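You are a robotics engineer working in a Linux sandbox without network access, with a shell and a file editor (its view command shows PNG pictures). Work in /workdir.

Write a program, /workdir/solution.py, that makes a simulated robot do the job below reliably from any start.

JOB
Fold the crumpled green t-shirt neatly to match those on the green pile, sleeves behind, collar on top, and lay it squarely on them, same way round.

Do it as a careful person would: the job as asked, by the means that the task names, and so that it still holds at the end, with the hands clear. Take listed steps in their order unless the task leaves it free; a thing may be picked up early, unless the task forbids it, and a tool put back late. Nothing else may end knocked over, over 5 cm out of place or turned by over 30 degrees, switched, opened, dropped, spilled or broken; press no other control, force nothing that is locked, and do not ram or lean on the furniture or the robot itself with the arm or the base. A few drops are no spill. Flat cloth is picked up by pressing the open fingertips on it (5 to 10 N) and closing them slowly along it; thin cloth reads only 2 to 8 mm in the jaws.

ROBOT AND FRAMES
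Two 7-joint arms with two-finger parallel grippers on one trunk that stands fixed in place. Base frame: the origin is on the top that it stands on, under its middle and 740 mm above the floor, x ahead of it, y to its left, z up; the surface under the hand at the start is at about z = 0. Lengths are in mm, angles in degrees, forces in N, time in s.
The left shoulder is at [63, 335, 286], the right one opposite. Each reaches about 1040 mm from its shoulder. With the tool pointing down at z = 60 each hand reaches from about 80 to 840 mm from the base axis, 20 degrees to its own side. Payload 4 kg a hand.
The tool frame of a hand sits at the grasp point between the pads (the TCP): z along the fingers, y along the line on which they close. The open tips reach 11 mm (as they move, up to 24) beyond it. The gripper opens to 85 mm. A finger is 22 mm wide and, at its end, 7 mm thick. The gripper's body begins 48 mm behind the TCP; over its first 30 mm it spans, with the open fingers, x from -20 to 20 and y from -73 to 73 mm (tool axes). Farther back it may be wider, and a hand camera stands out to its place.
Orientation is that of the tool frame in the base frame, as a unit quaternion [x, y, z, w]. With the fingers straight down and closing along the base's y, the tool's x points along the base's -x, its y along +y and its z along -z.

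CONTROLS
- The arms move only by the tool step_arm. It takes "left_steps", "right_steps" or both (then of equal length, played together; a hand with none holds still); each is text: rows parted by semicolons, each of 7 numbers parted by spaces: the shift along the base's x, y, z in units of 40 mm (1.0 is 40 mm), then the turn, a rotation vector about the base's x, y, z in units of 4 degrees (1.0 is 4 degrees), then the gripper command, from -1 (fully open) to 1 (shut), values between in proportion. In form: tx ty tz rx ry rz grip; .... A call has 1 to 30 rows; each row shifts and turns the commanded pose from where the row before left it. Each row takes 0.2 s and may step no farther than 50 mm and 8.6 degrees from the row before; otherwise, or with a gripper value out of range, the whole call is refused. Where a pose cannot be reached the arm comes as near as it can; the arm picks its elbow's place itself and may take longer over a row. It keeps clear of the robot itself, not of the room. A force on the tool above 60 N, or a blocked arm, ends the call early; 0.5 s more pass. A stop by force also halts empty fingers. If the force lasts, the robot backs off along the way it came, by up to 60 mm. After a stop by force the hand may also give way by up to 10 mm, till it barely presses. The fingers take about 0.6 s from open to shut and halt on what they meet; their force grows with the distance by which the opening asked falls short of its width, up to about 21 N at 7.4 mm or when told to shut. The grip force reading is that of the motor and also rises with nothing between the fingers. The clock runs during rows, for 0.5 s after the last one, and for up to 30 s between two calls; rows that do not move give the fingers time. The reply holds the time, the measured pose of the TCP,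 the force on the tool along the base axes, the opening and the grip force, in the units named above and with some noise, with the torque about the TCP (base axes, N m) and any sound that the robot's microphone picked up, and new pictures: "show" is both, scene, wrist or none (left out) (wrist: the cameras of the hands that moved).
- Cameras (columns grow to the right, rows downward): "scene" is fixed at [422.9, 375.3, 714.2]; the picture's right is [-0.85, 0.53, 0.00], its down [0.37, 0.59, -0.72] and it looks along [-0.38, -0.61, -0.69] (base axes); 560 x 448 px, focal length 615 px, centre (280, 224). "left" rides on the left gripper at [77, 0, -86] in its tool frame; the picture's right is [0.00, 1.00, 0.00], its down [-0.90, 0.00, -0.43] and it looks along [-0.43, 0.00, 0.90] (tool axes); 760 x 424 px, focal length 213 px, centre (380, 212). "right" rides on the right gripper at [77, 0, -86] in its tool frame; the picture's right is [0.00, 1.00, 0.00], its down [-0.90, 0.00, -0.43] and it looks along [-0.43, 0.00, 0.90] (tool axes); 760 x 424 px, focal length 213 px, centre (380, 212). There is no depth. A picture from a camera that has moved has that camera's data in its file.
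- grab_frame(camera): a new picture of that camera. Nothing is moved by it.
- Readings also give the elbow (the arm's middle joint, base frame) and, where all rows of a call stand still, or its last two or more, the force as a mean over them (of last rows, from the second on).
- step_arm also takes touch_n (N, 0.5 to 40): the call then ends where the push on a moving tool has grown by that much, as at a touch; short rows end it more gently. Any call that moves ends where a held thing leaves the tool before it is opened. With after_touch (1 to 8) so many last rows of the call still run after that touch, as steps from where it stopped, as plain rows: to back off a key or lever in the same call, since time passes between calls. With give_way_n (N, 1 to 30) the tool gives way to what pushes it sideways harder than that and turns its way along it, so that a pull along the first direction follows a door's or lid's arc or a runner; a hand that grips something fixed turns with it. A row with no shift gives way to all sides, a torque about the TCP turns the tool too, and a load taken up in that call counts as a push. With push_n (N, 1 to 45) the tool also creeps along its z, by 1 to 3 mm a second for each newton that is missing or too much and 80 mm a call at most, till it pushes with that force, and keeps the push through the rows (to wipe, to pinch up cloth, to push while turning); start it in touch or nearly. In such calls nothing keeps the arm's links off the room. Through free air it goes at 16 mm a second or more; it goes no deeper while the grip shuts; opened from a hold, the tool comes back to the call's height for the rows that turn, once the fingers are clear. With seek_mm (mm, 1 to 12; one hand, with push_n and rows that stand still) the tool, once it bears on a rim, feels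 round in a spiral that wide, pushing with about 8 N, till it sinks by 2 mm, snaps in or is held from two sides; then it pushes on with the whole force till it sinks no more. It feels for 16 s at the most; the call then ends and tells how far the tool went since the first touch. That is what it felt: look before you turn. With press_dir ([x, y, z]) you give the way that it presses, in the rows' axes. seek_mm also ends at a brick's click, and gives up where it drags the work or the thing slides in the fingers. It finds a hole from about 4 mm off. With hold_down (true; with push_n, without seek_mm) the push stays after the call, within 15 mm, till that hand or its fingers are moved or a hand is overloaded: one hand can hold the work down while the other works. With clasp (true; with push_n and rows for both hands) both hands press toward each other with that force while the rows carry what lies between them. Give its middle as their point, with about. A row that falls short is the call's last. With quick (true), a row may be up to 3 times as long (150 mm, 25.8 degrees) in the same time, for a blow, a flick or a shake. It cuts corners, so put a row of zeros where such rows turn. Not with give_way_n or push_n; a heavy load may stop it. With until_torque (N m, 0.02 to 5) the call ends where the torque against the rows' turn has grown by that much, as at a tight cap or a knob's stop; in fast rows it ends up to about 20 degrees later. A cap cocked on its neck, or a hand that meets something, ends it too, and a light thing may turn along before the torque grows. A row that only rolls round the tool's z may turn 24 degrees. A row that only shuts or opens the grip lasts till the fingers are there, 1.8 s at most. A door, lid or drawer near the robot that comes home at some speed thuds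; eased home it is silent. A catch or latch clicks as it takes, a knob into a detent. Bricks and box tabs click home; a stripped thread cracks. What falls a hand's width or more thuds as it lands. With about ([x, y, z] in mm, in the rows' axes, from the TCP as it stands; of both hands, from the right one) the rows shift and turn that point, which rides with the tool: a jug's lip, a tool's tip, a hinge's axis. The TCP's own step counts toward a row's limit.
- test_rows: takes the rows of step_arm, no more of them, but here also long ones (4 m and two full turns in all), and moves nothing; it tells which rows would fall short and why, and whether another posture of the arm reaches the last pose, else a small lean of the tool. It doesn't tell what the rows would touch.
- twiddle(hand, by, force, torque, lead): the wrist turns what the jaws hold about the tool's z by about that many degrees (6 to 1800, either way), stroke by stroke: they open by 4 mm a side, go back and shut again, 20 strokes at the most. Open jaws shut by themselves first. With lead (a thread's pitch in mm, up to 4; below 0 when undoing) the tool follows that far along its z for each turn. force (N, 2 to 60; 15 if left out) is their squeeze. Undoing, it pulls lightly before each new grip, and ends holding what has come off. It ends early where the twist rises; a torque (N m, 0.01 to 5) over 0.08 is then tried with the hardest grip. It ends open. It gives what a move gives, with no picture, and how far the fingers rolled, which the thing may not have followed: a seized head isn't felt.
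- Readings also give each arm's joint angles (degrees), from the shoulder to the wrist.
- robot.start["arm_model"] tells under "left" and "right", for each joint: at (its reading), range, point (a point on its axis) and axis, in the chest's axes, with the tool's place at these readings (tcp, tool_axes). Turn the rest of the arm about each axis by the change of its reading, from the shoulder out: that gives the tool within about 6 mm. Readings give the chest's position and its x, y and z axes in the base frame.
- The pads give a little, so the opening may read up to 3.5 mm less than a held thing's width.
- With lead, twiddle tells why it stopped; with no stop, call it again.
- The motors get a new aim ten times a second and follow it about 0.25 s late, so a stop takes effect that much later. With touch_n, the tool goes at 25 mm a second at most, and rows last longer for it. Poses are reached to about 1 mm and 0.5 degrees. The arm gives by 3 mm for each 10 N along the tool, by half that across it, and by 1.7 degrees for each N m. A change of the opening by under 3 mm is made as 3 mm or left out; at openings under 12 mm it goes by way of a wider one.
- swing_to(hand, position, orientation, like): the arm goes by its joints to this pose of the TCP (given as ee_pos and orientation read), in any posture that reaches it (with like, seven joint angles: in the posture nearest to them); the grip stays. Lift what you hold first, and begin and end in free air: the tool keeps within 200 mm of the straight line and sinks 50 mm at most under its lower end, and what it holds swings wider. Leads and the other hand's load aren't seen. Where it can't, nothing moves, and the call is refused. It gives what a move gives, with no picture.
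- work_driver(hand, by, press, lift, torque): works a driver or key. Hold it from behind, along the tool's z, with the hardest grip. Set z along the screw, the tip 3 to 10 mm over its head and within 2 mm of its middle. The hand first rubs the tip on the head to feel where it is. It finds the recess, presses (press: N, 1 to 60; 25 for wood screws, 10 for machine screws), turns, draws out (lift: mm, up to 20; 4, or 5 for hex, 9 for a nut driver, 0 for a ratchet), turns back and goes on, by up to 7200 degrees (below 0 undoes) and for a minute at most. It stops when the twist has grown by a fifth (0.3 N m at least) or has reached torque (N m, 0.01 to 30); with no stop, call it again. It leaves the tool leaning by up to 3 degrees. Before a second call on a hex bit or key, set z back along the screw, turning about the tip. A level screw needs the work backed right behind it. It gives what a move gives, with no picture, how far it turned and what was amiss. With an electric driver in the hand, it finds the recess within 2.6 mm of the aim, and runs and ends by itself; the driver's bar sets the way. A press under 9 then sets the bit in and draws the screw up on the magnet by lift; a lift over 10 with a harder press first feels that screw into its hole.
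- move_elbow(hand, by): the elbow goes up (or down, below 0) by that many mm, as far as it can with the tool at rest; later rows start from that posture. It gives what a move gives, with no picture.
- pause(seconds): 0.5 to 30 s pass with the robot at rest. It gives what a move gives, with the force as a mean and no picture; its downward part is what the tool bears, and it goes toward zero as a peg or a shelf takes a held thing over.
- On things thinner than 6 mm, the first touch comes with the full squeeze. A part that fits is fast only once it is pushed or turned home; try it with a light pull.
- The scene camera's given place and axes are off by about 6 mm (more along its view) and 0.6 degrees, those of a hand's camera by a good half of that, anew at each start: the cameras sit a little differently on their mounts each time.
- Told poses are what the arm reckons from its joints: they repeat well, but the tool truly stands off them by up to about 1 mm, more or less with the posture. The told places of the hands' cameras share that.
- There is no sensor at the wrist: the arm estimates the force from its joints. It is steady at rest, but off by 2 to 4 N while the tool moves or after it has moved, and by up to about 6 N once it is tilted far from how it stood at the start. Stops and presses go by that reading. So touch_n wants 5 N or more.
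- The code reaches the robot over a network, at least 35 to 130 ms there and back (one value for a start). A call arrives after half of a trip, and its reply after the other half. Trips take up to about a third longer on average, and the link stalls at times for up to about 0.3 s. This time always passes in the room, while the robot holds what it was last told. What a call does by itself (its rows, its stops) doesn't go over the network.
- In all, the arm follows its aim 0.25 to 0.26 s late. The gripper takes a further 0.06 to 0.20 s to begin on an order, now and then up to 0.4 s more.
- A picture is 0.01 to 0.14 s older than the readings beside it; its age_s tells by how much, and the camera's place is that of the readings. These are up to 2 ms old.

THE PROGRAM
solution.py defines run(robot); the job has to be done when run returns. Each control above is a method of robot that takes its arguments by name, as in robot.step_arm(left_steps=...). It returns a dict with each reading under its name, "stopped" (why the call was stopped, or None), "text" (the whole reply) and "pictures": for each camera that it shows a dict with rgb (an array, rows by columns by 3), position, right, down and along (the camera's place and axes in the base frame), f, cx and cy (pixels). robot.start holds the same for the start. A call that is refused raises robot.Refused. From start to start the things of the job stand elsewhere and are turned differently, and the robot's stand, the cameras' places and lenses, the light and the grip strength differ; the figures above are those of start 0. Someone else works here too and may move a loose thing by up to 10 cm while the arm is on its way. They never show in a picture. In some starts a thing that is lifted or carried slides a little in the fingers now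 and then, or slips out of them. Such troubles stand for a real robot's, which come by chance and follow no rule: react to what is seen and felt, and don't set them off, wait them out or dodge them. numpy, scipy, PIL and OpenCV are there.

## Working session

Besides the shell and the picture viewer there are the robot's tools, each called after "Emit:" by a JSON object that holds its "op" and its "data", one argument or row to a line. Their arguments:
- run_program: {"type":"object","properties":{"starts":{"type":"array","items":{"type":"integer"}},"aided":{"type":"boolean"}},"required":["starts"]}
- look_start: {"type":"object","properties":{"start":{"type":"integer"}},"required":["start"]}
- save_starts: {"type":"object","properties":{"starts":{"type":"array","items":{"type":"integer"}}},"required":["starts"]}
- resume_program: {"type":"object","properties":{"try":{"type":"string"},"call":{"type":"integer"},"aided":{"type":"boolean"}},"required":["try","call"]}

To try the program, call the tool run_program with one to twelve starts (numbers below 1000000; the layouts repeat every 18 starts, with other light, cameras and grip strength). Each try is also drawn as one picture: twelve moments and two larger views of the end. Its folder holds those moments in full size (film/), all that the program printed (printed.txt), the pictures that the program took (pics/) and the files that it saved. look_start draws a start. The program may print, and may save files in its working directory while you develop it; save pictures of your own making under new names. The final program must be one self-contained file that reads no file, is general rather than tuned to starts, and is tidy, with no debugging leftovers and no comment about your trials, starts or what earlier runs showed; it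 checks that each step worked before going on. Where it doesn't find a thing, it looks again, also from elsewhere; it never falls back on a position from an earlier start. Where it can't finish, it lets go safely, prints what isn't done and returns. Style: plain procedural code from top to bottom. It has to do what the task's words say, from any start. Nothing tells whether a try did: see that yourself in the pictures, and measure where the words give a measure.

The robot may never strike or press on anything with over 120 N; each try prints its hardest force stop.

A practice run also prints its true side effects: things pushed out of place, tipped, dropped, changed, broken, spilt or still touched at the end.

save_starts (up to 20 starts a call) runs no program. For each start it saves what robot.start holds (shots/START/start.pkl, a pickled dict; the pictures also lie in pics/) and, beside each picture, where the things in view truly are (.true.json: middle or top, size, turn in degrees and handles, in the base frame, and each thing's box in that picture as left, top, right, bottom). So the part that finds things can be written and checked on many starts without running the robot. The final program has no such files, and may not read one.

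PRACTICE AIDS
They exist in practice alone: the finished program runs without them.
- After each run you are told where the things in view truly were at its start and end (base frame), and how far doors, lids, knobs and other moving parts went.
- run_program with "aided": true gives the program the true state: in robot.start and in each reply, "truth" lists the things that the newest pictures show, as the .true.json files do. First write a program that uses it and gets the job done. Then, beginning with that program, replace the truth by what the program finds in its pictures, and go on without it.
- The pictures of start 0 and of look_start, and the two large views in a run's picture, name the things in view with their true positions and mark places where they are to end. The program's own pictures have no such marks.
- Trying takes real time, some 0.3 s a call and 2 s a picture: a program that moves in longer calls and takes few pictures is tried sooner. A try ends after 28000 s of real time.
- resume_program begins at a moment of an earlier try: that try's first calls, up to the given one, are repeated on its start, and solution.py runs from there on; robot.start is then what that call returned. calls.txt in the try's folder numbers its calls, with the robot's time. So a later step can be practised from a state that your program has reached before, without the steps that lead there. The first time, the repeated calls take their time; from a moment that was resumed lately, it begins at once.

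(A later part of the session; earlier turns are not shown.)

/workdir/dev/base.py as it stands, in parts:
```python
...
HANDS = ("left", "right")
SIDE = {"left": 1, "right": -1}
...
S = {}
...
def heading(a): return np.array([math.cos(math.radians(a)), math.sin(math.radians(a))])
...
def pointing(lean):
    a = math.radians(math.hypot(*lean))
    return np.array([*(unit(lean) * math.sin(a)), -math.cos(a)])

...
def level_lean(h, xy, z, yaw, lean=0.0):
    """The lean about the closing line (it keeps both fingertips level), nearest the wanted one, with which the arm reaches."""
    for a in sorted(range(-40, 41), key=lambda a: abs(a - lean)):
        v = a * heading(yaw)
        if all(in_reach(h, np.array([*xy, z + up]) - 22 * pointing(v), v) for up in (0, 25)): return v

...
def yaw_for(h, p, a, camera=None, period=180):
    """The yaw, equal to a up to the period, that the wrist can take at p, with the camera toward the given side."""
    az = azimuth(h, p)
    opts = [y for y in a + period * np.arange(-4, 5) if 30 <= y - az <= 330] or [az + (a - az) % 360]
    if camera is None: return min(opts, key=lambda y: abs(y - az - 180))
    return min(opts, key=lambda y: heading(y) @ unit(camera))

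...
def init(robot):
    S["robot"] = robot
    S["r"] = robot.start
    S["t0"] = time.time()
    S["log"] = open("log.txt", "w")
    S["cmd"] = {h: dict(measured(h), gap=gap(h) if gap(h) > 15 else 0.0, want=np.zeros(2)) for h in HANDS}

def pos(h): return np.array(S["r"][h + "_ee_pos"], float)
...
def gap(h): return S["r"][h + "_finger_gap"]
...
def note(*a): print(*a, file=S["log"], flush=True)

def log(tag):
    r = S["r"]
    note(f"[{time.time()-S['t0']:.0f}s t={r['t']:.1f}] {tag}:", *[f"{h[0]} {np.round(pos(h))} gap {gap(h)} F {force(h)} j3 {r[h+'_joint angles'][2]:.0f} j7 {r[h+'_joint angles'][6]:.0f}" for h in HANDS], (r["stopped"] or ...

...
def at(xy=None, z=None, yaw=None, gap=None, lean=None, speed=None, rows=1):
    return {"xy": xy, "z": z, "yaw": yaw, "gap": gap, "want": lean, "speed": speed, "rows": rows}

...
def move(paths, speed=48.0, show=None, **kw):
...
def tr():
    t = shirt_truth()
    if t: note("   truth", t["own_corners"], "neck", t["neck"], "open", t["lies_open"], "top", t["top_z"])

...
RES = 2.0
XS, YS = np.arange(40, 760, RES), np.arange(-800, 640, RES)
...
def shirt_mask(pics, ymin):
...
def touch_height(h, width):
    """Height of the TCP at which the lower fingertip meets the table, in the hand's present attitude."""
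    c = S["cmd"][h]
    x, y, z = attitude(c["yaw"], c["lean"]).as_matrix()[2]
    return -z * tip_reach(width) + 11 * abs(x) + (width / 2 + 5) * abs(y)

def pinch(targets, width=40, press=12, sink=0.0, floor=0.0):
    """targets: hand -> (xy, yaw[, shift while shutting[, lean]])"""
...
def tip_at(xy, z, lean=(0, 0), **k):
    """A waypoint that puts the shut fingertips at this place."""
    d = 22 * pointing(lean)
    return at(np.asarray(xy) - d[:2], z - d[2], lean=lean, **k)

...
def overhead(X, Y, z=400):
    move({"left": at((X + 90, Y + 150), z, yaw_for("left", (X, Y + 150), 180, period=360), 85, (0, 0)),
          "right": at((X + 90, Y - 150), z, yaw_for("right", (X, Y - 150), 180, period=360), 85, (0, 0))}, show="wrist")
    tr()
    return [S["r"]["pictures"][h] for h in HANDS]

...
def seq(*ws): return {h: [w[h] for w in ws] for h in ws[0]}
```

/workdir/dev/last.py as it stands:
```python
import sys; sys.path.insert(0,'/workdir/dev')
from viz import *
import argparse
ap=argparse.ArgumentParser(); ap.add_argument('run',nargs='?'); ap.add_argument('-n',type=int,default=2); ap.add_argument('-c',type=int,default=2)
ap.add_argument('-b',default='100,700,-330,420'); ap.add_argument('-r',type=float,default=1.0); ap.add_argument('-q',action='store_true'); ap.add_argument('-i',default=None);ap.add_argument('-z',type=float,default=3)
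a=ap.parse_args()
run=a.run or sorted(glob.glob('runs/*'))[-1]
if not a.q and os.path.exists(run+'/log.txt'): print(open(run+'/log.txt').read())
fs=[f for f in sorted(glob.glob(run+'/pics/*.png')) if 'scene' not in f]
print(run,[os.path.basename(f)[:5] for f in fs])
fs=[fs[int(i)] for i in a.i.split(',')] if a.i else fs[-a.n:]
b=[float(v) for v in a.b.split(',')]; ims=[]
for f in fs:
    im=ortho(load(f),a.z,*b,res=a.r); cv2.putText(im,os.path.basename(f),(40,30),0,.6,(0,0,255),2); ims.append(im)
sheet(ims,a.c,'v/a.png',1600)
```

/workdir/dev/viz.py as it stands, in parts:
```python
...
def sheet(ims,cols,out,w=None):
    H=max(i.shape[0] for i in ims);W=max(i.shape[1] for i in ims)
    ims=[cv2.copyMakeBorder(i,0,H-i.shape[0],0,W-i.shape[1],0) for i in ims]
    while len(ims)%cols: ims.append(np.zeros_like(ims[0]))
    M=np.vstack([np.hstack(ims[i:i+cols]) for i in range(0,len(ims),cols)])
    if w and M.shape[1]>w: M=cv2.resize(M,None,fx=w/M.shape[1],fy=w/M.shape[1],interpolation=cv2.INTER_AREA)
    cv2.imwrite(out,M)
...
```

View /workdir/v/a.png

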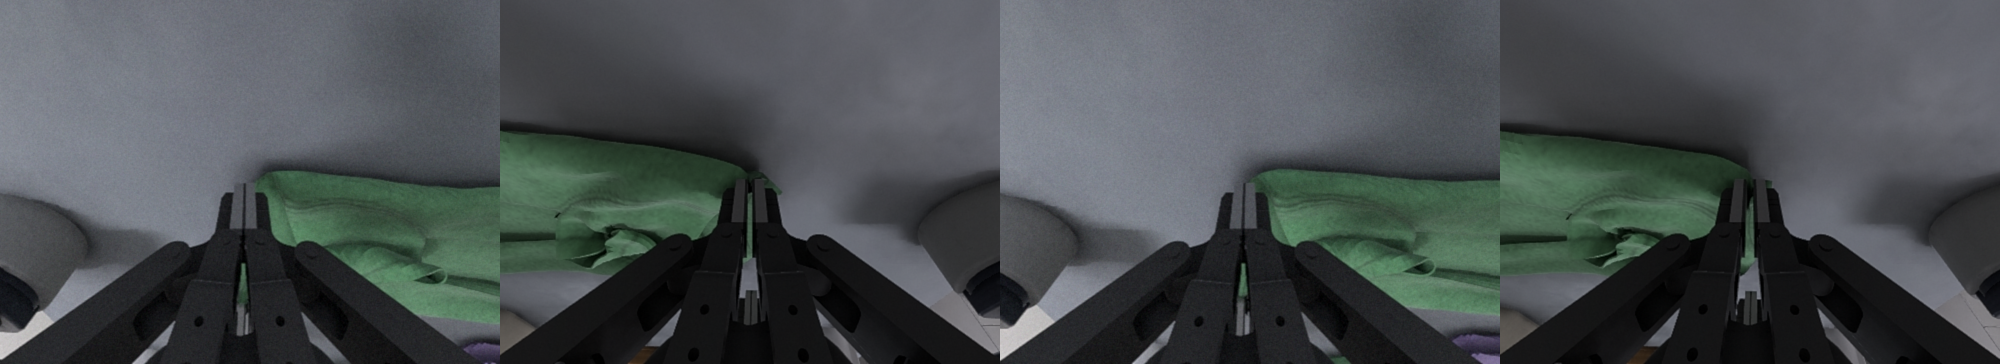

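```bash
cd /workdir && cat > dev/e12.py <<'E'
def run(robot):
    init(robot)
    h = "right"
    sp, a = np.array([459., 36.]), 5.0
    U = heading(a)
    yaw = yaw_for(h, sp, a + 90)
    move({"left": at((400, 330), 250, 180, 85, (0, 0))})
    if not pinch({h: (sp - U * 10, yaw, -U * 24)}, width=52, sink=0.5): return
    g = np.array([334., -382.])
    p0 = sp - U * 34
    move({h: [tip_at(p0 - U * 15, 60), tip_at(p0 - U * 70, 150), tip_at(p0 - U * 130, 215), tip_at(p0 - U * 130, 270, rows=3)],
          "left": [at((330, 300), 130, 270, lean=(0, -55))]}, speed=25, show="both"); log("up"); tr()
    move({h: [tip_at(g + (95, 0), 270, yaw=yaw - a), at(rows=3)], "left": [at((330, -60), 130, 270, lean=(0, -55))]}, speed=30, show="both"); log("over"); tr()
    r = 165
    c = g + (95, 0)
    ws = [tip_at(c + (-5, 0), 61 + r - 5)] + [tip_at(c - (r * math.sin(math.radians(t)), 0), 66 + (r - 15) * math.cos(math.radians(t)) ** 1.3) for t in (20, 40, 55, 70, 82, 89.9)]
    move({h: ws}, speed=20, show="both"); log("down"); tr()
    move({h: [at(gap=36, rows=3), at(S["cmd"][h]["p"][:2] + (-20, 0), S["cmd"][h]["p"][2] + 30, speed=12), at(z=220)]})
    move({h: at((390, -382), 230, 180, 85, (0, 0))}, show="both"); tr()
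    log("end")
E
cat dev/base.py dev/e12.py > solution.py
cat > dev/raw.py <<'E'
import sys; sys.path.insert(0,'/workdir/dev')
from viz import *
run=sorted(glob.glob('runs/*'))[-1]
if os.path.isdir(sys.argv[1]): run=sys.argv.pop(1)
fs=sorted(glob.glob(run+'/pics/*.png'))
print([os.path.basename(f)[:5] for f in fs])
ims=[]
for a in sys.argv[2:]:
    cam,i=a[0],int(a[1:])
    f=[f for f in fs if os.path.basename(f).split('_')[1][0]==cam][i]
    im=cv2.imread(f)
    im=im[:330,160:600] if cam!='s' else cv2.resize(im,(412,330))
    cv2.putText(im,os.path.basename(f),(10,20),0,.5,(0,0,255),1); ims.append(im)
sheet(ims,int(sys.argv[1]),'v/b.png',1760)
E
```

```text
(no output)
```

Emit:
{"op": "resume_program", "data": {
  "try": "013_start2",
  "call": 59,
  "aided": true
}}

```text
start 2: the program ran to its end; ended at 230 s after 9 calls; force stops 0; side effects: none; picture: runs/016_start2/film.png
truly, at the start (base frame, mm): green t-shirt middle [335.0, -83.0, 22.0], its own corners (two of the hem, then the upper outer ends) [[295.0, -144.0, 17.0], [288.0, -113.0, 2.0], [347.0, -110.0, 1.0], [252.0, -1.0, 1.0]], the middle of its top edge [363.0, -57.0, 4.0], 23% lying open; folded purple t-shirt middle [604.0, -246.0, 30.0], turned -89.0 degrees; folded purple t-shirt middle [610.0, -252.0, 10.0], turned -91.0 degrees; folded green t-shirt middle [334.0, -382.0, 51.0], turned -90.0 degrees; folded green t-shirt middle [329.0, -381.0, 30.0], turned -89.0 degrees; folded green t-shirt middle [335.0, -387.0, 10.0], turned -91.0 degrees; peg basket middle [625.0, 310.0, 25.0], turned -90.0 degrees
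truly, at the end (base frame, mm): green t-shirt middle [310.0, -382.0, 75.0], its own corners (two of the hem, then the upper outer ends) [[402.0, -288.0, 55.0], [350.0, -445.0, 70.0], [310.0, -396.0, 79.0], [320.0, -421.0, 94.0]], the middle of its top edge [394.0, -417.0, 62.0], 26% lying open; folded green t-shirt middle [375.0, -381.0, 51.0], turned -90.0 degrees; folded green t-shirt middle [366.0, -381.0, 30.0], turned -89.0 degrees; folded green t-shirt middle [369.0, -387.0, 10.0], turned -92.0 degrees; folded purple t-shirt middle [604.0, -246.0, 30.0], turned -89.0 degrees; folded purple t-shirt middle [610.0, -252.0, 10.0], turned -91.0 degrees
```

```bash
cd /workdir && cat $(ls -d runs/* | tail -1)/log.txt; python3 dev/raw.py 4 l-3 l-2 l-1 r-1 s-4 s-3 s-2 s-1
```

```text
[14s t=206.2] pressed: l [400. 330. 250.] gap 85.2 F [ 0.4 -0.1 -1. ] j3 47 j7 10 r [450.  35.  29.] gap 52.0 F [ 1.8 -0.7  5.1] j3 -16 j7 38 stopped in row 5 (right hand): the force on the tool changed by as muc
[24s t=208.1] shut: l [400. 330. 250.] gap 85.2 F [ 0.3 -0.1 -0.9] j3 47 j7 10 r [426.  33.  33.] gap 7.6 F [ 1.9 -0.4  3.9] j3 -16 j7 36 
[53s t=213.8] up: l [330. 300. 130.] gap 85.2 F [0.7 0.1 0.3] j3 46 j7 8 r [296.  21. 291.] gap 4.4 F [1.6 0.4 0.1] j3 -24 j7 31 
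   truth [[270.0, 75.0, 104.0], [262.0, -42.0, 146.0], [278.0, 6.0, 212.0], [280.0, -15.0, 201.0]] neck [282.0, -5.0, 106.0] open 0.12 top 294.0
[71s t=218.0] over: l [329. -60. 130.] gap 85.2 F [1.2 0.3 0.5] j3 28 j7 -16 r [ 429. -383.  290.] gap 4.4 F [ 1.5  0.7 -0.4] j3 -1 j7 98 
   truth [[406.0, -327.0, 102.0], [388.0, -439.0, 145.0], [410.0, -395.0, 211.0], [409.0, -416.0, 199.0]] neck [417.0, -410.0, 104.0] open 0.12 top 293.0
[103s t=222.3] down: l [329. -60. 130.] gap 85.2 F [1.2 0.3 0.5] j3 28 j7 -16 r [ 263. -383.   92.] gap 4.4 F [-2.  -0.5 15.3] j3 1 j7 105 
   truth [[390.0, -291.0, 67.0], [337.0, -442.0, 69.0], [296.0, -398.0, 74.0], [307.0, -421.0, 92.0]] neck [380.0, -417.0, 64.0] open 0.22 top 122.0
   truth [[402.0, -288.0, 55.0], [350.0, -445.0, 70.0], [310.0, -396.0, 79.0], [320.0, -421.0, 94.0]] neck [394.0, -417.0, 62.0] open 0.26 top 120.0
[139s t=229.7] end: l [329. -60. 130.] gap 85.2 F [1.4 0.5 0.3] j3 28 j7 -16 r [ 391. -382.  228.] gap 85.2 F [ 0.7 -1.7  0.5] j3 -3 j7 8 
['090_l', '090_r', '090_s', '095_l', '095_r', '095_s', '096_l', '096_r', '096_s', '097_r', '097_s', '099_r', '099_s']
```

View /workdir/v/b.png

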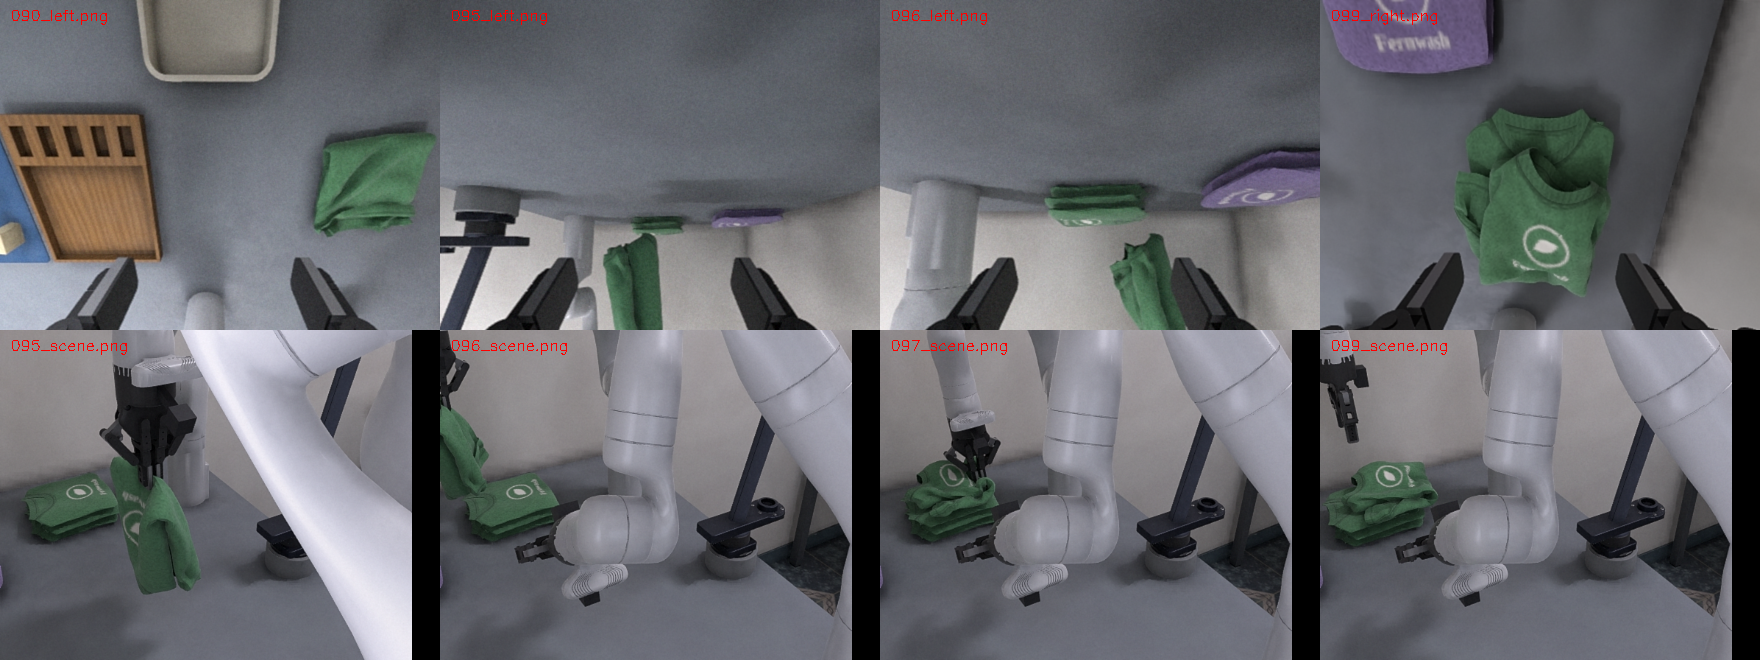

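```bash
cd /workdir && cat runs/016_start2/calls.txt | tail -10; python3 - <<'E'
import sys; sys.path.insert(0,'dev')
from viz import *
ims=[]
for f in ['095_scene','096_scene','097_scene','099_scene']:
    im=cv2.imread(f'runs/016_start2/pics/{f}.png')[150:330,0:220]; ims.append(cv2.resize(im,None,fx=2,fy=2,interpolation=cv2.INTER_CUBIC))
sheet(ims,4,'v/a.png')
E
ls runs/016_start2/film runs/016_start2/pics
```

```text
59 199.8 s step_arm
60 200.9 s step_arm
61 204.3 s step_arm
62 206.2 s step_arm
63 208.1 s step_arm
64 213.8 s step_arm
65 218.0 s step_arm
66 222.3 s step_arm
67 226.9 s step_arm
68 229.7 s step_arm
runs/016_start2/film:
00_177s.png
01_187s.png
02_187s.png
03_197s.png
04_200s.png
05_214s.png
06_214s.png
07_218s.png
08_222s.png
09_230s.png
10_230s.png
11_230s.png

runs/016_start2/pics:
090_left.json
090_left.png
090_right.json
090_right.png
090_scene.json
090_scene.png
095_left.json
095_left.png
095_right.json
095_right.png
095_scene.json
095_scene.png
096_left.json
096_left.png
096_right.json
096_right.png
096_scene.json
096_scene.png
097_right.json
097_right.png
097_scene.json
097_scene.png
099_right.json
099_right.png
099_scene.json
099_scene.png
```

View /workdir/v/a.png

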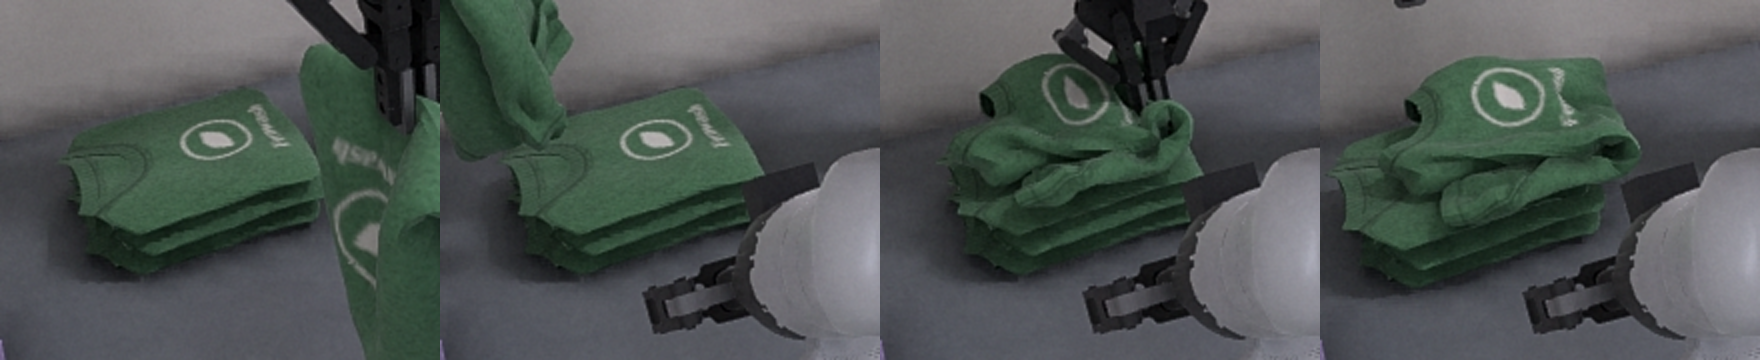

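```bash
cd /workdir && sed -i 's/for a in sorted(range(-40, 41), key=lambda a: abs(a - lean))/for a in sorted(range(-58, 59), key=lambda a: abs(a - lean))/' dev/base.py && cat > dev/e13.py <<'E'
def run(robot):
    init(robot)
    sp, a = np.array([459., 36.]), 5.0
    U, V = heading(a), heading(a + 90)
    g = {"left": 66, "right": -62}
    lean = {"left": -V * 45, "right": V * 5}
    yaw = {h: a + 90 for h in HANDS}
    move({"right": at((450, -80), 200, 90, 52, (0, 0))})
    if not pinch({h: (sp - U * 6 + V * g[h], yaw[h], -U * 24, lean[h]) for h in HANDS}, width=52, sink=0.5): return
    def both(c, z, b, **k):
        R = Rot.from_euler("z", b - a, degrees=True).as_matrix()[:2, :2]
        return {h: tip_at(c + R @ V * (g[h] + 2 * SIDE[h]), z, R @ lean[h], yaw=b + 90, **k) for h in HANDS}
    p0 = sp - U * 30
    G = np.array([334., -382.])
    move(seq(both(p0 - U * 15, 60, a), both(p0 - U * 70, 150, a), both(p0 - U * 130, 215, a), both(p0 - U * 130, 270, a, rows=3)), speed=25, show="both"); log("up"); tr()
    c = G + (100, 0)
    move(seq(both(c, 270, 0), both(c, 270, 0, rows=3)), speed=30, show="both"); log("over"); tr()
    r = 168
    ws = [both(c + (-5, 0), 61 + r, 0)] + [both(c - (r * math.sin(math.radians(t)), 0), 78 + (r - 22) * math.cos(math.radians(t)), 0) for t in (20, 40, 55, 70, 82, 89.9)]
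    move(seq(*ws), speed=20, show="both"); log("down"); tr()
    move({h: [at(gap=36, rows=3), at(S["cmd"][h]["p"][:2] + (-20, 15 * SIDE[h]), S["cmd"][h]["p"][2] + 30, speed=12), at(z=220)] for h in HANDS})
    move({"right": at((390, -382), 230, 180, 85, (0, 0)), "left": at((330, -170), 110, 90, 85, (0, -55))}, show="both"); tr()
    log("end")
E
cat dev/base.py dev/e13.py > solution.py
```

```text
(no output)
```

Emit:
{"op": "resume_program", "data": {
  "try": "013_start2",
  "call": 59,
  "aided": true
}}

```text
start 2: the program ran to its end; ended at 230 s after 10 calls; force stops 0; side effects: none; picture: runs/017_start2/film.png
truly, at the start (base frame, mm): green t-shirt middle [335.0, -83.0, 22.0], its own corners (two of the hem, then the upper outer ends) [[295.0, -144.0, 17.0], [288.0, -113.0, 2.0], [347.0, -110.0, 1.0], [252.0, -1.0, 1.0]], the middle of its top edge [363.0, -57.0, 4.0], 23% lying open; folded purple t-shirt middle [604.0, -246.0, 30.0], turned -89.0 degrees; folded purple t-shirt middle [610.0, -252.0, 10.0], turned -91.0 degrees; folded green t-shirt middle [334.0, -382.0, 51.0], turned -90.0 degrees; folded green t-shirt middle [329.0, -381.0, 30.0], turned -89.0 degrees; folded green t-shirt middle [335.0, -387.0, 10.0], turned -91.0 degrees; peg basket middle [625.0, 310.0, 25.0], turned -90.0 degrees
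truly, at the end (base frame, mm): green t-shirt middle [303.0, -381.0, 77.0], its own corners (two of the hem, then the upper outer ends) [[372.0, -277.0, 65.0], [339.0, -473.0, 76.0], [309.0, -395.0, 75.0], [336.0, -405.0, 82.0]], the middle of its top edge [412.0, -405.0, 63.0], 30% lying open; folded green t-shirt middle [334.0, -382.0, 51.0], turned -90.0 degrees; folded green t-shirt middle [329.0, -381.0, 30.0], turned -89.0 degrees; folded green t-shirt middle [335.0, -387.0, 10.0], turned -91.0 degrees; folded purple t-shirt middle [604.0, -246.0, 30.0], turned -89.0 degrees; folded purple t-shirt middle [610.0, -252.0, 10.0], turned -91.0 degrees
```

```bash
cd /workdir && cat $(ls -d runs/* | tail -1)/log.txt; python3 dev/raw.py 4 l-4 l-2 l-1 r-1 s-4 s-3 s-2 s-1
```

```text
[18s t=208.8] pressed: l [446. 115.  29.] gap 52.0 F [ 1.  -0.7  5.8] j3 -27 j7 162 r [459. -28.  27.] gap 52.8 F [-0.8 -0.9 11.9] j3 16 j7 -97 
[31s t=210.8] shut: l [422. 113.  32.] gap 5.6 F [ 1.6 -0.3  5.6] j3 -31 j7 171 r [438. -28.  31.] gap 6.8 F [ 2.7 -1.2 11.8] j3 16 j7 -98 
[49s t=214.3] up: l [292. 105. 284.] gap 5.6 F [ 0.3 -0.7  0.3] j3 -29 j7 118 r [304. -43. 291.] gap 6.8 F [ 0.8  0.8 -0.3] j3 24 j7 -126 
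   truth [[260.0, 95.0, 109.0], [277.0, -66.0, 141.0], [287.0, 11.0, 182.0], [308.0, -6.0, 179.0]] neck [294.0, 4.0, 92.0] open 0.11 top 291.0
[69s t=218.5] over: l [ 434. -298.  284.] gap 5.6 F [ 0.4 -1.   0.6] j3 -21 j7 56 r [ 434. -448.  290.] gap 6.8 F [ 0.5  1.4 -0.8] j3 50 j7 -53 
   truth [[404.0, -305.0, 108.0], [410.0, -469.0, 139.0], [423.0, -392.0, 181.0], [444.0, -410.0, 177.0]] neck [437.0, -401.0, 90.0] open 0.1 top 289.0
[99s t=223.2] down: l [ 266. -299.   95.] gap 4.8 F [ 0.9 -1.7  6.7] j3 -36 j7 60 r [ 266. -448.   99.] gap 6.8 F [1.1 0.  2.6] j3 47 j7 -19 
   truth [[371.0, -278.0, 69.0], [338.0, -473.0, 77.0], [308.0, -395.0, 74.0], [334.0, -405.0, 84.0]] neck [410.0, -404.0, 63.0] open 0.28 top 101.0
   truth [[372.0, -277.0, 65.0], [339.0, -473.0, 76.0], [309.0, -395.0, 75.0], [336.0, -405.0, 82.0]] neck [412.0, -405.0, 63.0] open 0.3 top 115.0
[130s t=230.3] end: l [ 329. -169.  109.] gap 85.2 F [-0.9 -0.8  1.3] j3 -58 j7 70 r [ 390. -382.  228.] gap 85.2 F [ 0.1  0.4 -0.1] j3 38 j7 18 
['091_l', '091_r', '091_s', '098_l', '098_r', '098_s', '099_l', '099_r', '099_s', '100_l', '100_r', '100_s', '102_l', '102_r', '102_s']
```

View /workdir/v/b.png

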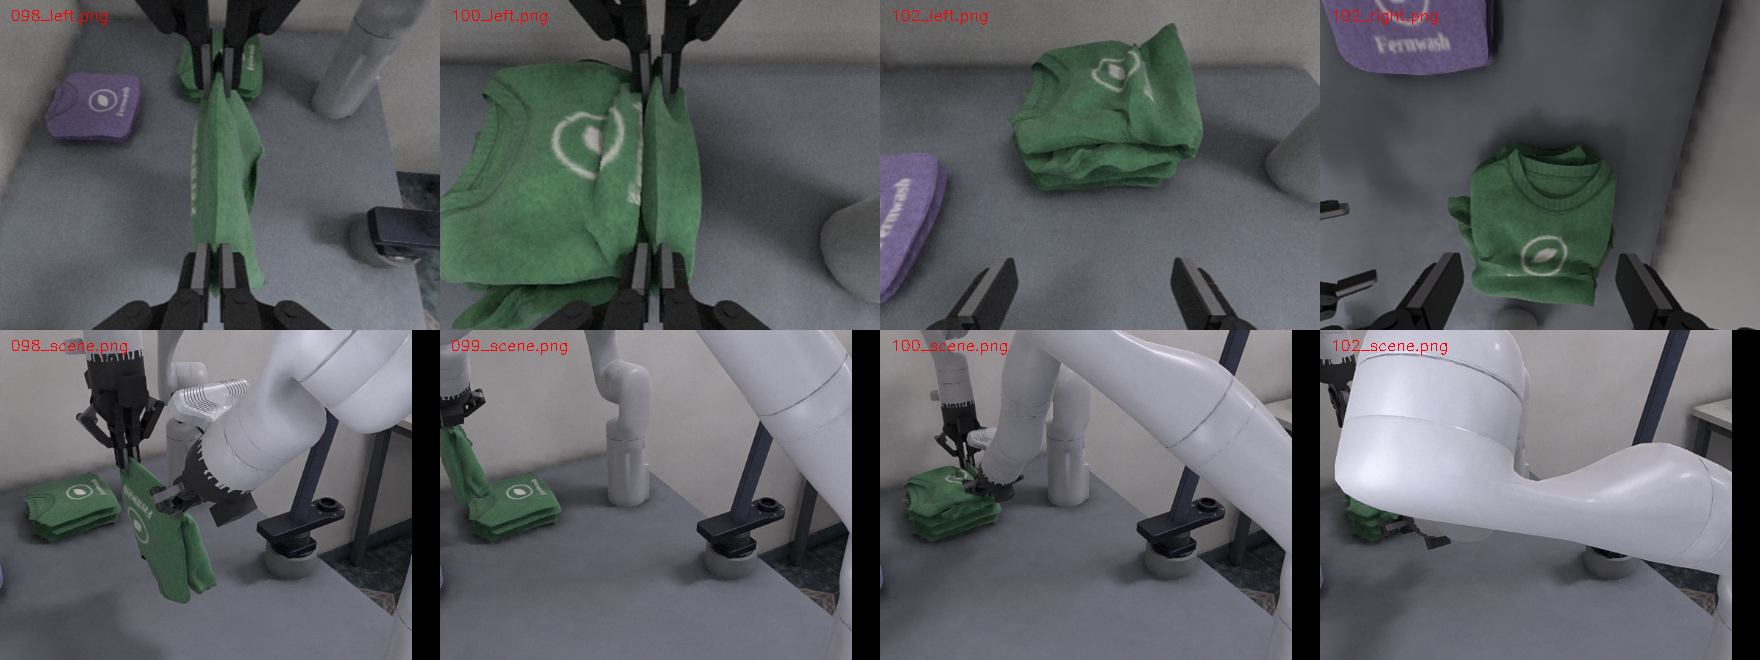

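```bash
cd /workdir && cat >> dev/base.py <<'E'

def edge_along(m, p, d, far=120):
    """How far from p along d the mask ends."""
    t = np.arange(0, far, 0.5)
    q = np.asarray(p) + t[:, None] * np.asarray(d)
    val = ndi.map_coordinates(ndi.gaussian_filter(m.astype(float), .7), [(q[:, 0] - XS[0]) / RES, (q[:, 1] - YS[0]) / RES], order=1)
    return t[np.argmax(val < .5)]

def nip(targets, width=30, tilt=3.0, rows=5, sink=0.0, show=None):
    """targets: hand -> (edge point, inward bearing, bite, yaw, lean about the closing line)"""
    aim, end, want = {}, {}, {}
    for h, (e, a, bite, yaw, lean) in targets.items():
        want[h] = level_lean(h, e, 0, yaw, np.dot(lean, heading(yaw))) + tilt * heading(a)
        end[h] = np.asarray(e) + (bite - 2) * heading(a) - 22 * pointing(want[h])[:2]
        aim[h] = end[h] - (width / 2 - 2) * heading(a)
    move({h: [at(aim[h], max(90, min(130, S["cmd"][h]["p"][2])), t[3], width, want[h]), at(z=45)] for h, t in targets.items()}, show=show)
    left = list(targets)
    while left:
        if move({h: at(z=touch_height(h, width) - 1.0 - sink) for h in left}, speed=5, touch_n=14): break
        left = [h for h in left if f"({h} hand)" not in (S["r"]["stopped"] or f"({h} hand)")]
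    log("pressed")
    rise = {h: touch_height(h, 4) - touch_height(h, width) for h in targets}
    move({h: [at(end[h], S["cmd"][h]["p"][2] + rise[h] + .8, yaw=S["cmd"][h]["yaw"] + 2, gap=0, rows=rows), at(yaw=S["cmd"][h]["yaw"], rows=3)] for h in targets})
    log("shut")
    return all(gap(h) > 1.2 for h in targets)
E
cat > dev/e14.py <<'E'
def run(robot):
    init(robot)
    X, Y = 354, 38
    o, a = np.array([259., 25.]), 3.3
    U, V = heading(a), heading(a + 90)
    P = lambda u, v: o + U * u + V * v
    for u, bite, tilt in ((365, 12, 3), (290, 16, 3), (215, 12, 0), (325, 20, 0), (250, 9, 3)):
        m = shirt_mask(overhead(X, Y, 300), -250)
        e = {h: P(u, SIDE[h] * 100) + SIDE[h] * V * edge_along(m, P(u, SIDE[h] * 100), SIDE[h] * V) for h in HANDS}
        note("==", u, bite, tilt, e)
        nip({h: (e[h], a - SIDE[h] * 90, bite, yaw_for(h, e[h], a, camera=-U), (0, 0)) for h in HANDS}, tilt=tilt, show="wrist")
        move({h: [at(pos(h)[:2] - SIDE[h] * V * 10, 55), at(rows=2)] for h in HANDS}, speed=15, show="wrist"); log("lifted")
        move({h: [at(pos(h)[:2] + SIDE[h] * V * 10, 29), at(S["cmd"][h]["p"][:2] + SIDE[h] * V * 24, gap=30, rows=3), at(z=90)] for h in HANDS}, speed=15)
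    overhead(X, Y, 300)
E
cat dev/base.py dev/e14.py > solution.py
```

```text
(no output)
```

Emit:
{"op": "resume_program", "data": {
  "try": "011_start2",
  "call": 41
}}

```text
start 2: the program ran to its end; ended at 205 s after 31 calls; force stops 0; side effects: none; picture: runs/018_start2/film.png
truly, at the start (base frame, mm): green t-shirt middle [335.0, -83.0, 22.0], its own corners (two of the hem, then the upper outer ends) [[295.0, -144.0, 17.0], [288.0, -113.0, 2.0], [347.0, -110.0, 1.0], [252.0, -1.0, 1.0]], the middle of its top edge [363.0, -57.0, 4.0], 23% lying open; folded purple t-shirt middle [604.0, -246.0, 30.0], turned -89.0 degrees; folded purple t-shirt middle [610.0, -252.0, 10.0], turned -91.0 degrees; folded green t-shirt middle [334.0, -382.0, 51.0], turned -90.0 degrees; folded green t-shirt middle [329.0, -381.0, 30.0], turned -89.0 degrees; folded green t-shirt middle [335.0, -387.0, 10.0], turned -91.0 degrees; peg basket middle [625.0, 310.0, 25.0], turned -90.0 degrees
truly, at the end (base frame, mm): green t-shirt middle [457.0, 34.0, 4.0], its own corners (two of the hem, then the upper outer ends) [[642.0, 196.0, 5.0], [638.0, -82.0, 1.0], [389.0, -194.0, 6.0], [355.0, 237.0, 16.0]], the middle of its top edge [283.0, 18.0, 2.0], 97% lying open; folded purple t-shirt middle [604.0, -246.0, 30.0], turned -89.0 degrees; folded purple t-shirt middle [610.0, -252.0, 10.0], turned -91.0 degrees; peg basket middle [625.0, 317.0, 25.0], turned -90.0 degrees; folded green t-shirt middle [334.0, -382.0, 51.0], turned -90.0 degrees; folded green t-shirt middle [329.0, -381.0, 30.0], turned -89.0 degrees; folded green t-shirt middle [335.0, -387.0, 10.0], turned -91.0 degrees
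```

```bash
cd /workdir && cat $(ls -d runs/* | tail -1)/log.txt | sed 's/j3 [-0-9]* j7 [-0-9]*//g'; python3 - <<'E'
import sys; sys.path.insert(0,'dev')
from viz import *
run=sorted(glob.glob('runs/*'))[-1]
ims=[]
for h in ('left','right'):
    fs=sorted(glob.glob(run+f'/pics/*{h}.png'))[1:]
    for k in (1,2):
        ims+= [cv2.resize(cv2.imread(f)[170:310,290:470],None,fx=1.8,fy=1.8) for f in fs[k::3]][:5]
sheet(ims,5,'v/b.png')
E
```

```text
== 365 12 3 {'left': array([615.24945325, 187.27623689]), 'right': array([631.19468872, -89.26444631])}
[11s t=144.6] pressed: l [616. 191.  32.] gap 30.4 F [-3.5 -0.2  9.6]  r [632. -94.  26.] gap 29.6 F [-0.7 -0.2  3.8]  
[26s t=147.5] shut: l [615. 179.  26.] gap 0.0 F [-0.7 -0.2  1.1]  r [632. -81.  28.] gap 2.0 F [ 0.3 -1.8  2.8]  
[33s t=149.1] lifted: l [615. 169.  56.] gap 0.0 F [-1.1  0.2  1.3]  r [631. -71.  56.] gap 2.0 F [ 1.  -1.4  0.9]  
== 290 16 3 {'left': array([540.11477888, 187.45147304]), 'right': array([ 556.75078267, -101.06931196])}
[50s t=157.7] pressed: l [540. 188.  25.] gap 30.0 F [-0.7 -0.1  2.6]  r [ 557. -102.   26.] gap 29.6 F [ 0.3 -0.5  1.1]  
[66s t=160.6] shut: l [541. 175.  27.] gap 2.0 F [-0.4  0.2  0.1]  r [557. -89.  27.] gap 2.4 F [-0.3 -1.2  2.2]  
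[75s t=162.2] lifted: l [541. 166.  56.] gap 2.0 F [ 0.5  0.3 -0.7]  r [556. -80.  56.] gap 2.4 F [ 1.5 -0.2  0. ]  
== 215 12 0 {'left': array([465.12401458, 185.13085466]), 'right': array([ 482.10540254, -109.37998125])}
[90s t=170.6] pressed: l [464. 188.  26.] gap 30.4 F [-1.9 -0.7  3.6]  r [ 483. -113.   26.] gap 29.6 F [-0.1 -2.6  2.9]  
[99s t=172.8] shut: l [465. 175.  26.] gap 0.4 F [-0.3  0.5  1.3]  r [ 482. -100.   26.] gap 0.0 F [ 0.9 -1.5  2.1]  
[106s t=174.3] lifted: l [464. 165.  57.] gap 0.4 F [ 0.7 -1.  -0.7]  r [482. -91.  57.] gap 0.0 F [ 0.1 -0.7  0.9]  
== 325 20 0 {'left': array([574.79770434, 193.95875216]), 'right': array([591.5776182 , -97.05788738])}
[119s t=183.8] pressed: l [574. 189.  26.] gap 30.4 F [ 0.1 -0.7  2.3]  r [592. -92.  26.] gap 30.4 F [ 1.  -0.4  2.8]  
[127s t=185.9] shut: l [574. 176.  26.] gap 2.0 F [0.8 0.  1. ]  r [592. -79.  27.] gap 2.4 F [0.2 0.  3.3]  
[134s t=187.5] lifted: l [573. 166.  57.] gap 2.0 F [-0.2  1.   0. ]  r [592. -69.  57.] gap 2.4 F [-0.5  1.1 -0.2]  
== 250 9 3 {'left': array([499.95085011, 189.14227923]), 'right': array([ 516.90345605, -104.86938576])}
[150s t=196.7] pressed: l [498. 197.  25.] gap 30.4 F [-0.1 -0.3  1.7]  r [ 518. -112.   26.] gap 30.0 F [0.4 0.1 0.1]  
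[157s t=198.9] shut: l [498. 183.  27.] gap 0.0 F [ 0.  -0.1 -0.3]  r [517. -99.  27.] gap 0.0 F [-0.2 -0.5  0.8]  
[162s t=200.4] lifted: l [497. 173.  57.] gap 0.0 F [0.3 0.9 0.1]  r [518. -89.  57.] gap 0.0 F [ 0.9 -0.2 -0.3]  
```

View /workdir/v/b.png

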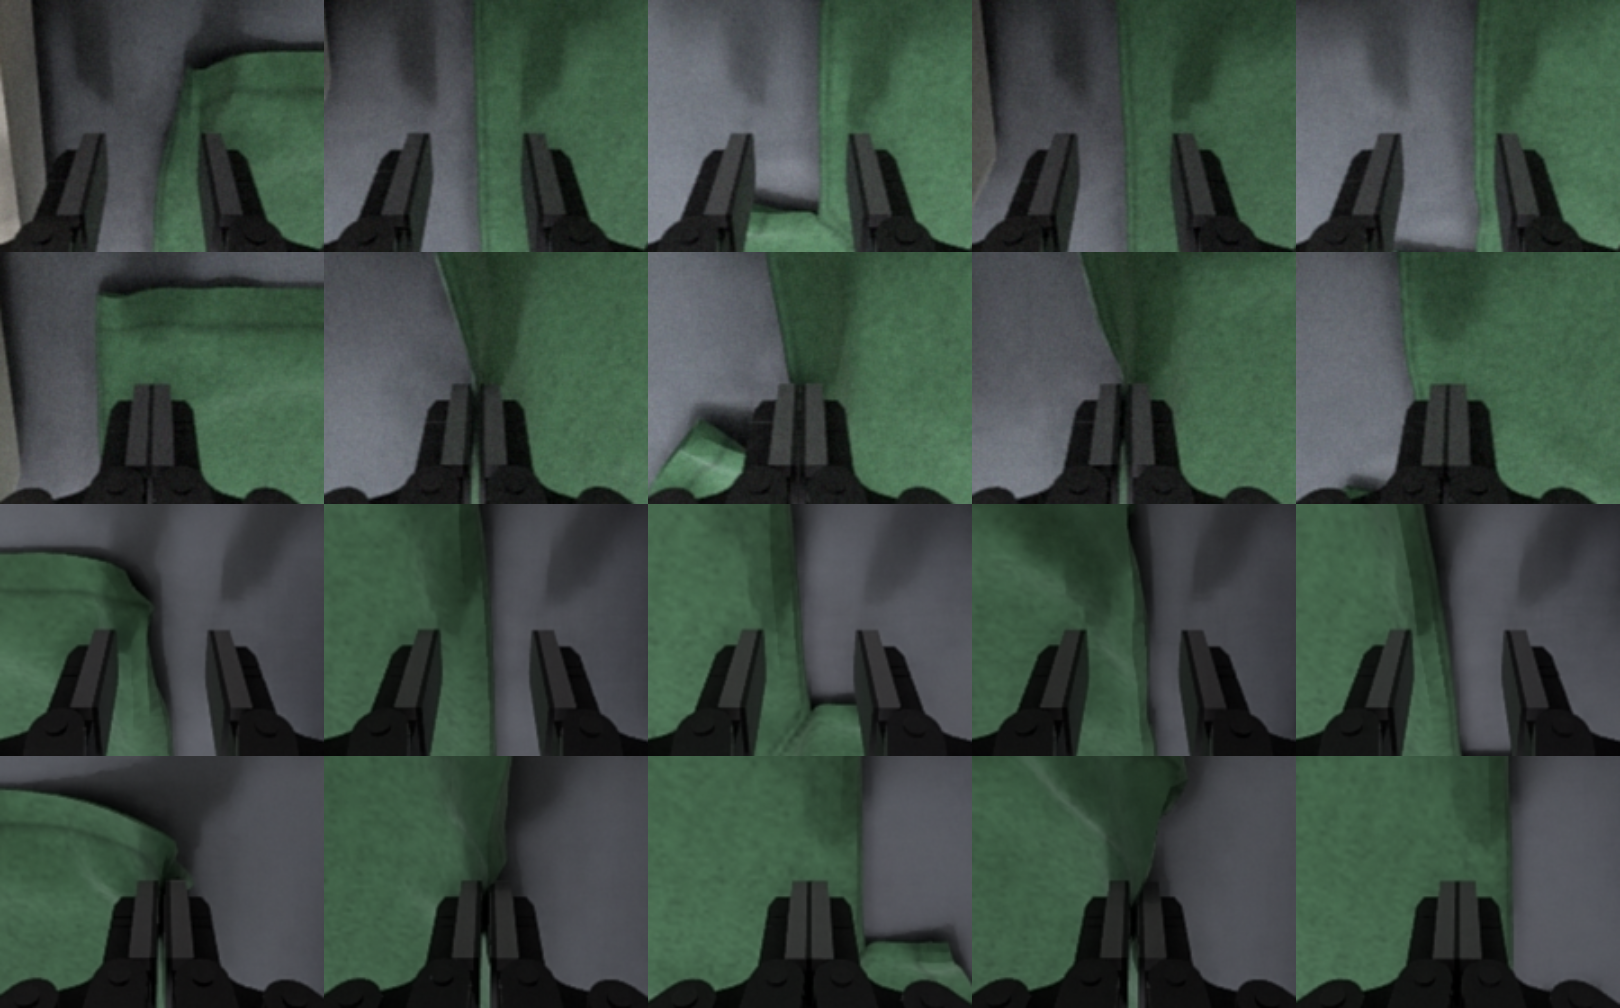

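```bash
cd /workdir && cat > dev/e15.py <<'E'
def run(robot):
    init(robot)
    X, Y = 354, 38
    o, a = np.array([259., 25.]), 3.3
    U, V = heading(a), heading(a + 90)
    P = lambda u, v: o + U * u + V * v
    F2 = 2 * 86 + 9
    for s, far, near in ((-1, "left", "right"), (1, "right", "left")):
        m = shirt_mask(overhead(X, Y, 300), -250)
        us = {far: 358 if s < 0 else 345, near: 118}
        e = {h: 100 + edge_along(m, P(us[h], s * 100), s * V, 160) for h in HANDS}
        note(e)
        cam = {far: -U, near: U}
        yaw = {h: yaw_for(h, P(us[h], s * e[h]), a, camera=cam[h]) for h in HANDS}
        if not nip({h: (P(us[h], s * e[h]), a - s * 90, 19, yaw[h], (0, 0)) for h in HANDS}, width=26, tilt=2): return
        l0 = {h: S["cmd"][h]["want"] for h in HANDS}
        L = {far: 52, near: 30}
        ws = []
        for t in (30, 60, 90, 120, 150, 180):
            w = {}
            for h in HANDS:
                r = e[h] - 17 - F2 / 2
                lean = l0[h] * (1 - t / 180) + V * s * L[h] * t / 180
                w[h] = tip_at(P(us[h], s * (F2 / 2 + r * math.cos(math.radians(t)))), 3 + 9 * t / 180 + (6 + 0.8 * r) * math.sin(math.radians(t)), lean)
            ws.append(w)
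        move(seq(*ws), speed=25, show="wrist"); log("over")
        move({h: [at(gap=14, rows=3), at(S["cmd"][h]["p"][:2] - V * s * 30, S["cmd"][h]["p"][2] + 4, speed=12), at(z=140, lean=(0, 0))] for h in HANDS})
    overhead(X, Y, 300)
    log("end")
E
cat dev/base.py dev/e15.py > solution.py
```

```text
(no output)
```

Emit:
{"op": "resume_program", "data": {
  "try": "011_start2",
  "call": 41,
  "aided": true
}}

```text
start 2: the program ran to its end; ended at 172 s after 10 calls; force stops 0; side effects: tee is still touched; picture: runs/019_start2/film.png
truly, at the start (base frame, mm): green t-shirt middle [335.0, -83.0, 22.0], its own corners (two of the hem, then the upper outer ends) [[295.0, -144.0, 17.0], [288.0, -113.0, 2.0], [347.0, -110.0, 1.0], [252.0, -1.0, 1.0]], the middle of its top edge [363.0, -57.0, 4.0], 23% lying open; folded purple t-shirt middle [604.0, -246.0, 30.0], turned -89.0 degrees; folded purple t-shirt middle [610.0, -252.0, 10.0], turned -91.0 degrees; folded green t-shirt middle [334.0, -382.0, 51.0], turned -90.0 degrees; folded green t-shirt middle [329.0, -381.0, 30.0], turned -89.0 degrees; folded green t-shirt middle [335.0, -387.0, 10.0], turned -91.0 degrees; peg basket middle [625.0, 310.0, 25.0], turned -90.0 degrees
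truly, at the end (base frame, mm): green t-shirt middle [452.0, 61.0, 5.0], its own corners (two of the hem, then the upper outer ends) [[640.0, 189.0, 2.0], [637.0, -3.0, 23.0], [367.0, 60.0, 14.0], [351.0, 229.0, 14.0]], the middle of its top edge [279.0, 21.0, 2.0], 76% lying open; peg basket middle [625.0, 302.0, 25.0], turned -90.0 degrees; guest tray middle [355.0, 530.0, 13.0], turned -90.0 degrees; folded purple t-shirt middle [604.0, -246.0, 30.0], turned -89.0 degrees; folded purple t-shirt middle [610.0, -252.0, 10.0], turned -91.0 degrees
```

```bash
cd /workdir && python3 dev/last.py -i=-6,-5,-2,-1 -c 4 -b 220,700,-130,230 -r 0.9 -z 10 | sed 's/j3 [-0-9]* j7 [-0-9]*//g'
```

```text
   truth [[640.0, 178.0, 2.0], [630.0, -81.0, 2.0], [379.0, -192.0, 6.0], [349.0, 238.0, 17.0]] neck [275.0, 21.0, 2.0] open 0.96 top 22.0
{'left': np.float64(135.0), 'right': np.float64(223.5)}
[12s t=147.6] pressed: l [623. -84.  27.] gap 25.6 F [-1.   0.   1.1]  r [ 390. -187.   27.] gap 25.6 F [-0.9 -0.9  7.2]  
[26s t=149.8] shut: l [622. -74.  28.] gap 3.2 F [-1.3  0.5  1.8]  r [ 389. -176.   28.] gap 3.2 F [ 0.9 -1.5  6.1]  
[51s t=154.1] over: l [618.   0.  27.] gap 3.2 F [0.  0.2 0.9]  r [374.  68.  32.] gap 2.8 F [-0.2  1.4  1.6]  
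   truth [[639.0, 188.0, 2.0], [637.0, -3.0, 23.0], [367.0, 58.0, 14.0], [349.0, 237.0, 17.0]] neck [278.0, 19.0, 2.0] open 0.76 top 24.0
{'left': np.float64(215.0), 'right': np.float64(154.5)}
[73s t=169.7] pressed: l [364. 241.  26.] gap 25.6 F [-0.7  0.5  0.1]  r [589. 194.  33.] gap 25.6 F [ 0.5 -1.6  7.2]  
[82s t=171.9] shut: l [365. 230.  27.] gap 2.4 F [-0.7  0.4  2. ]  r [588. 181.  28.] gap 0.0 F [ 0.7  0.3 -0.2]  

runs/019_start2 ['063_l', '063_r', '064_l', '064_r', '069_l', '069_r', '072_l', '072_r']
```

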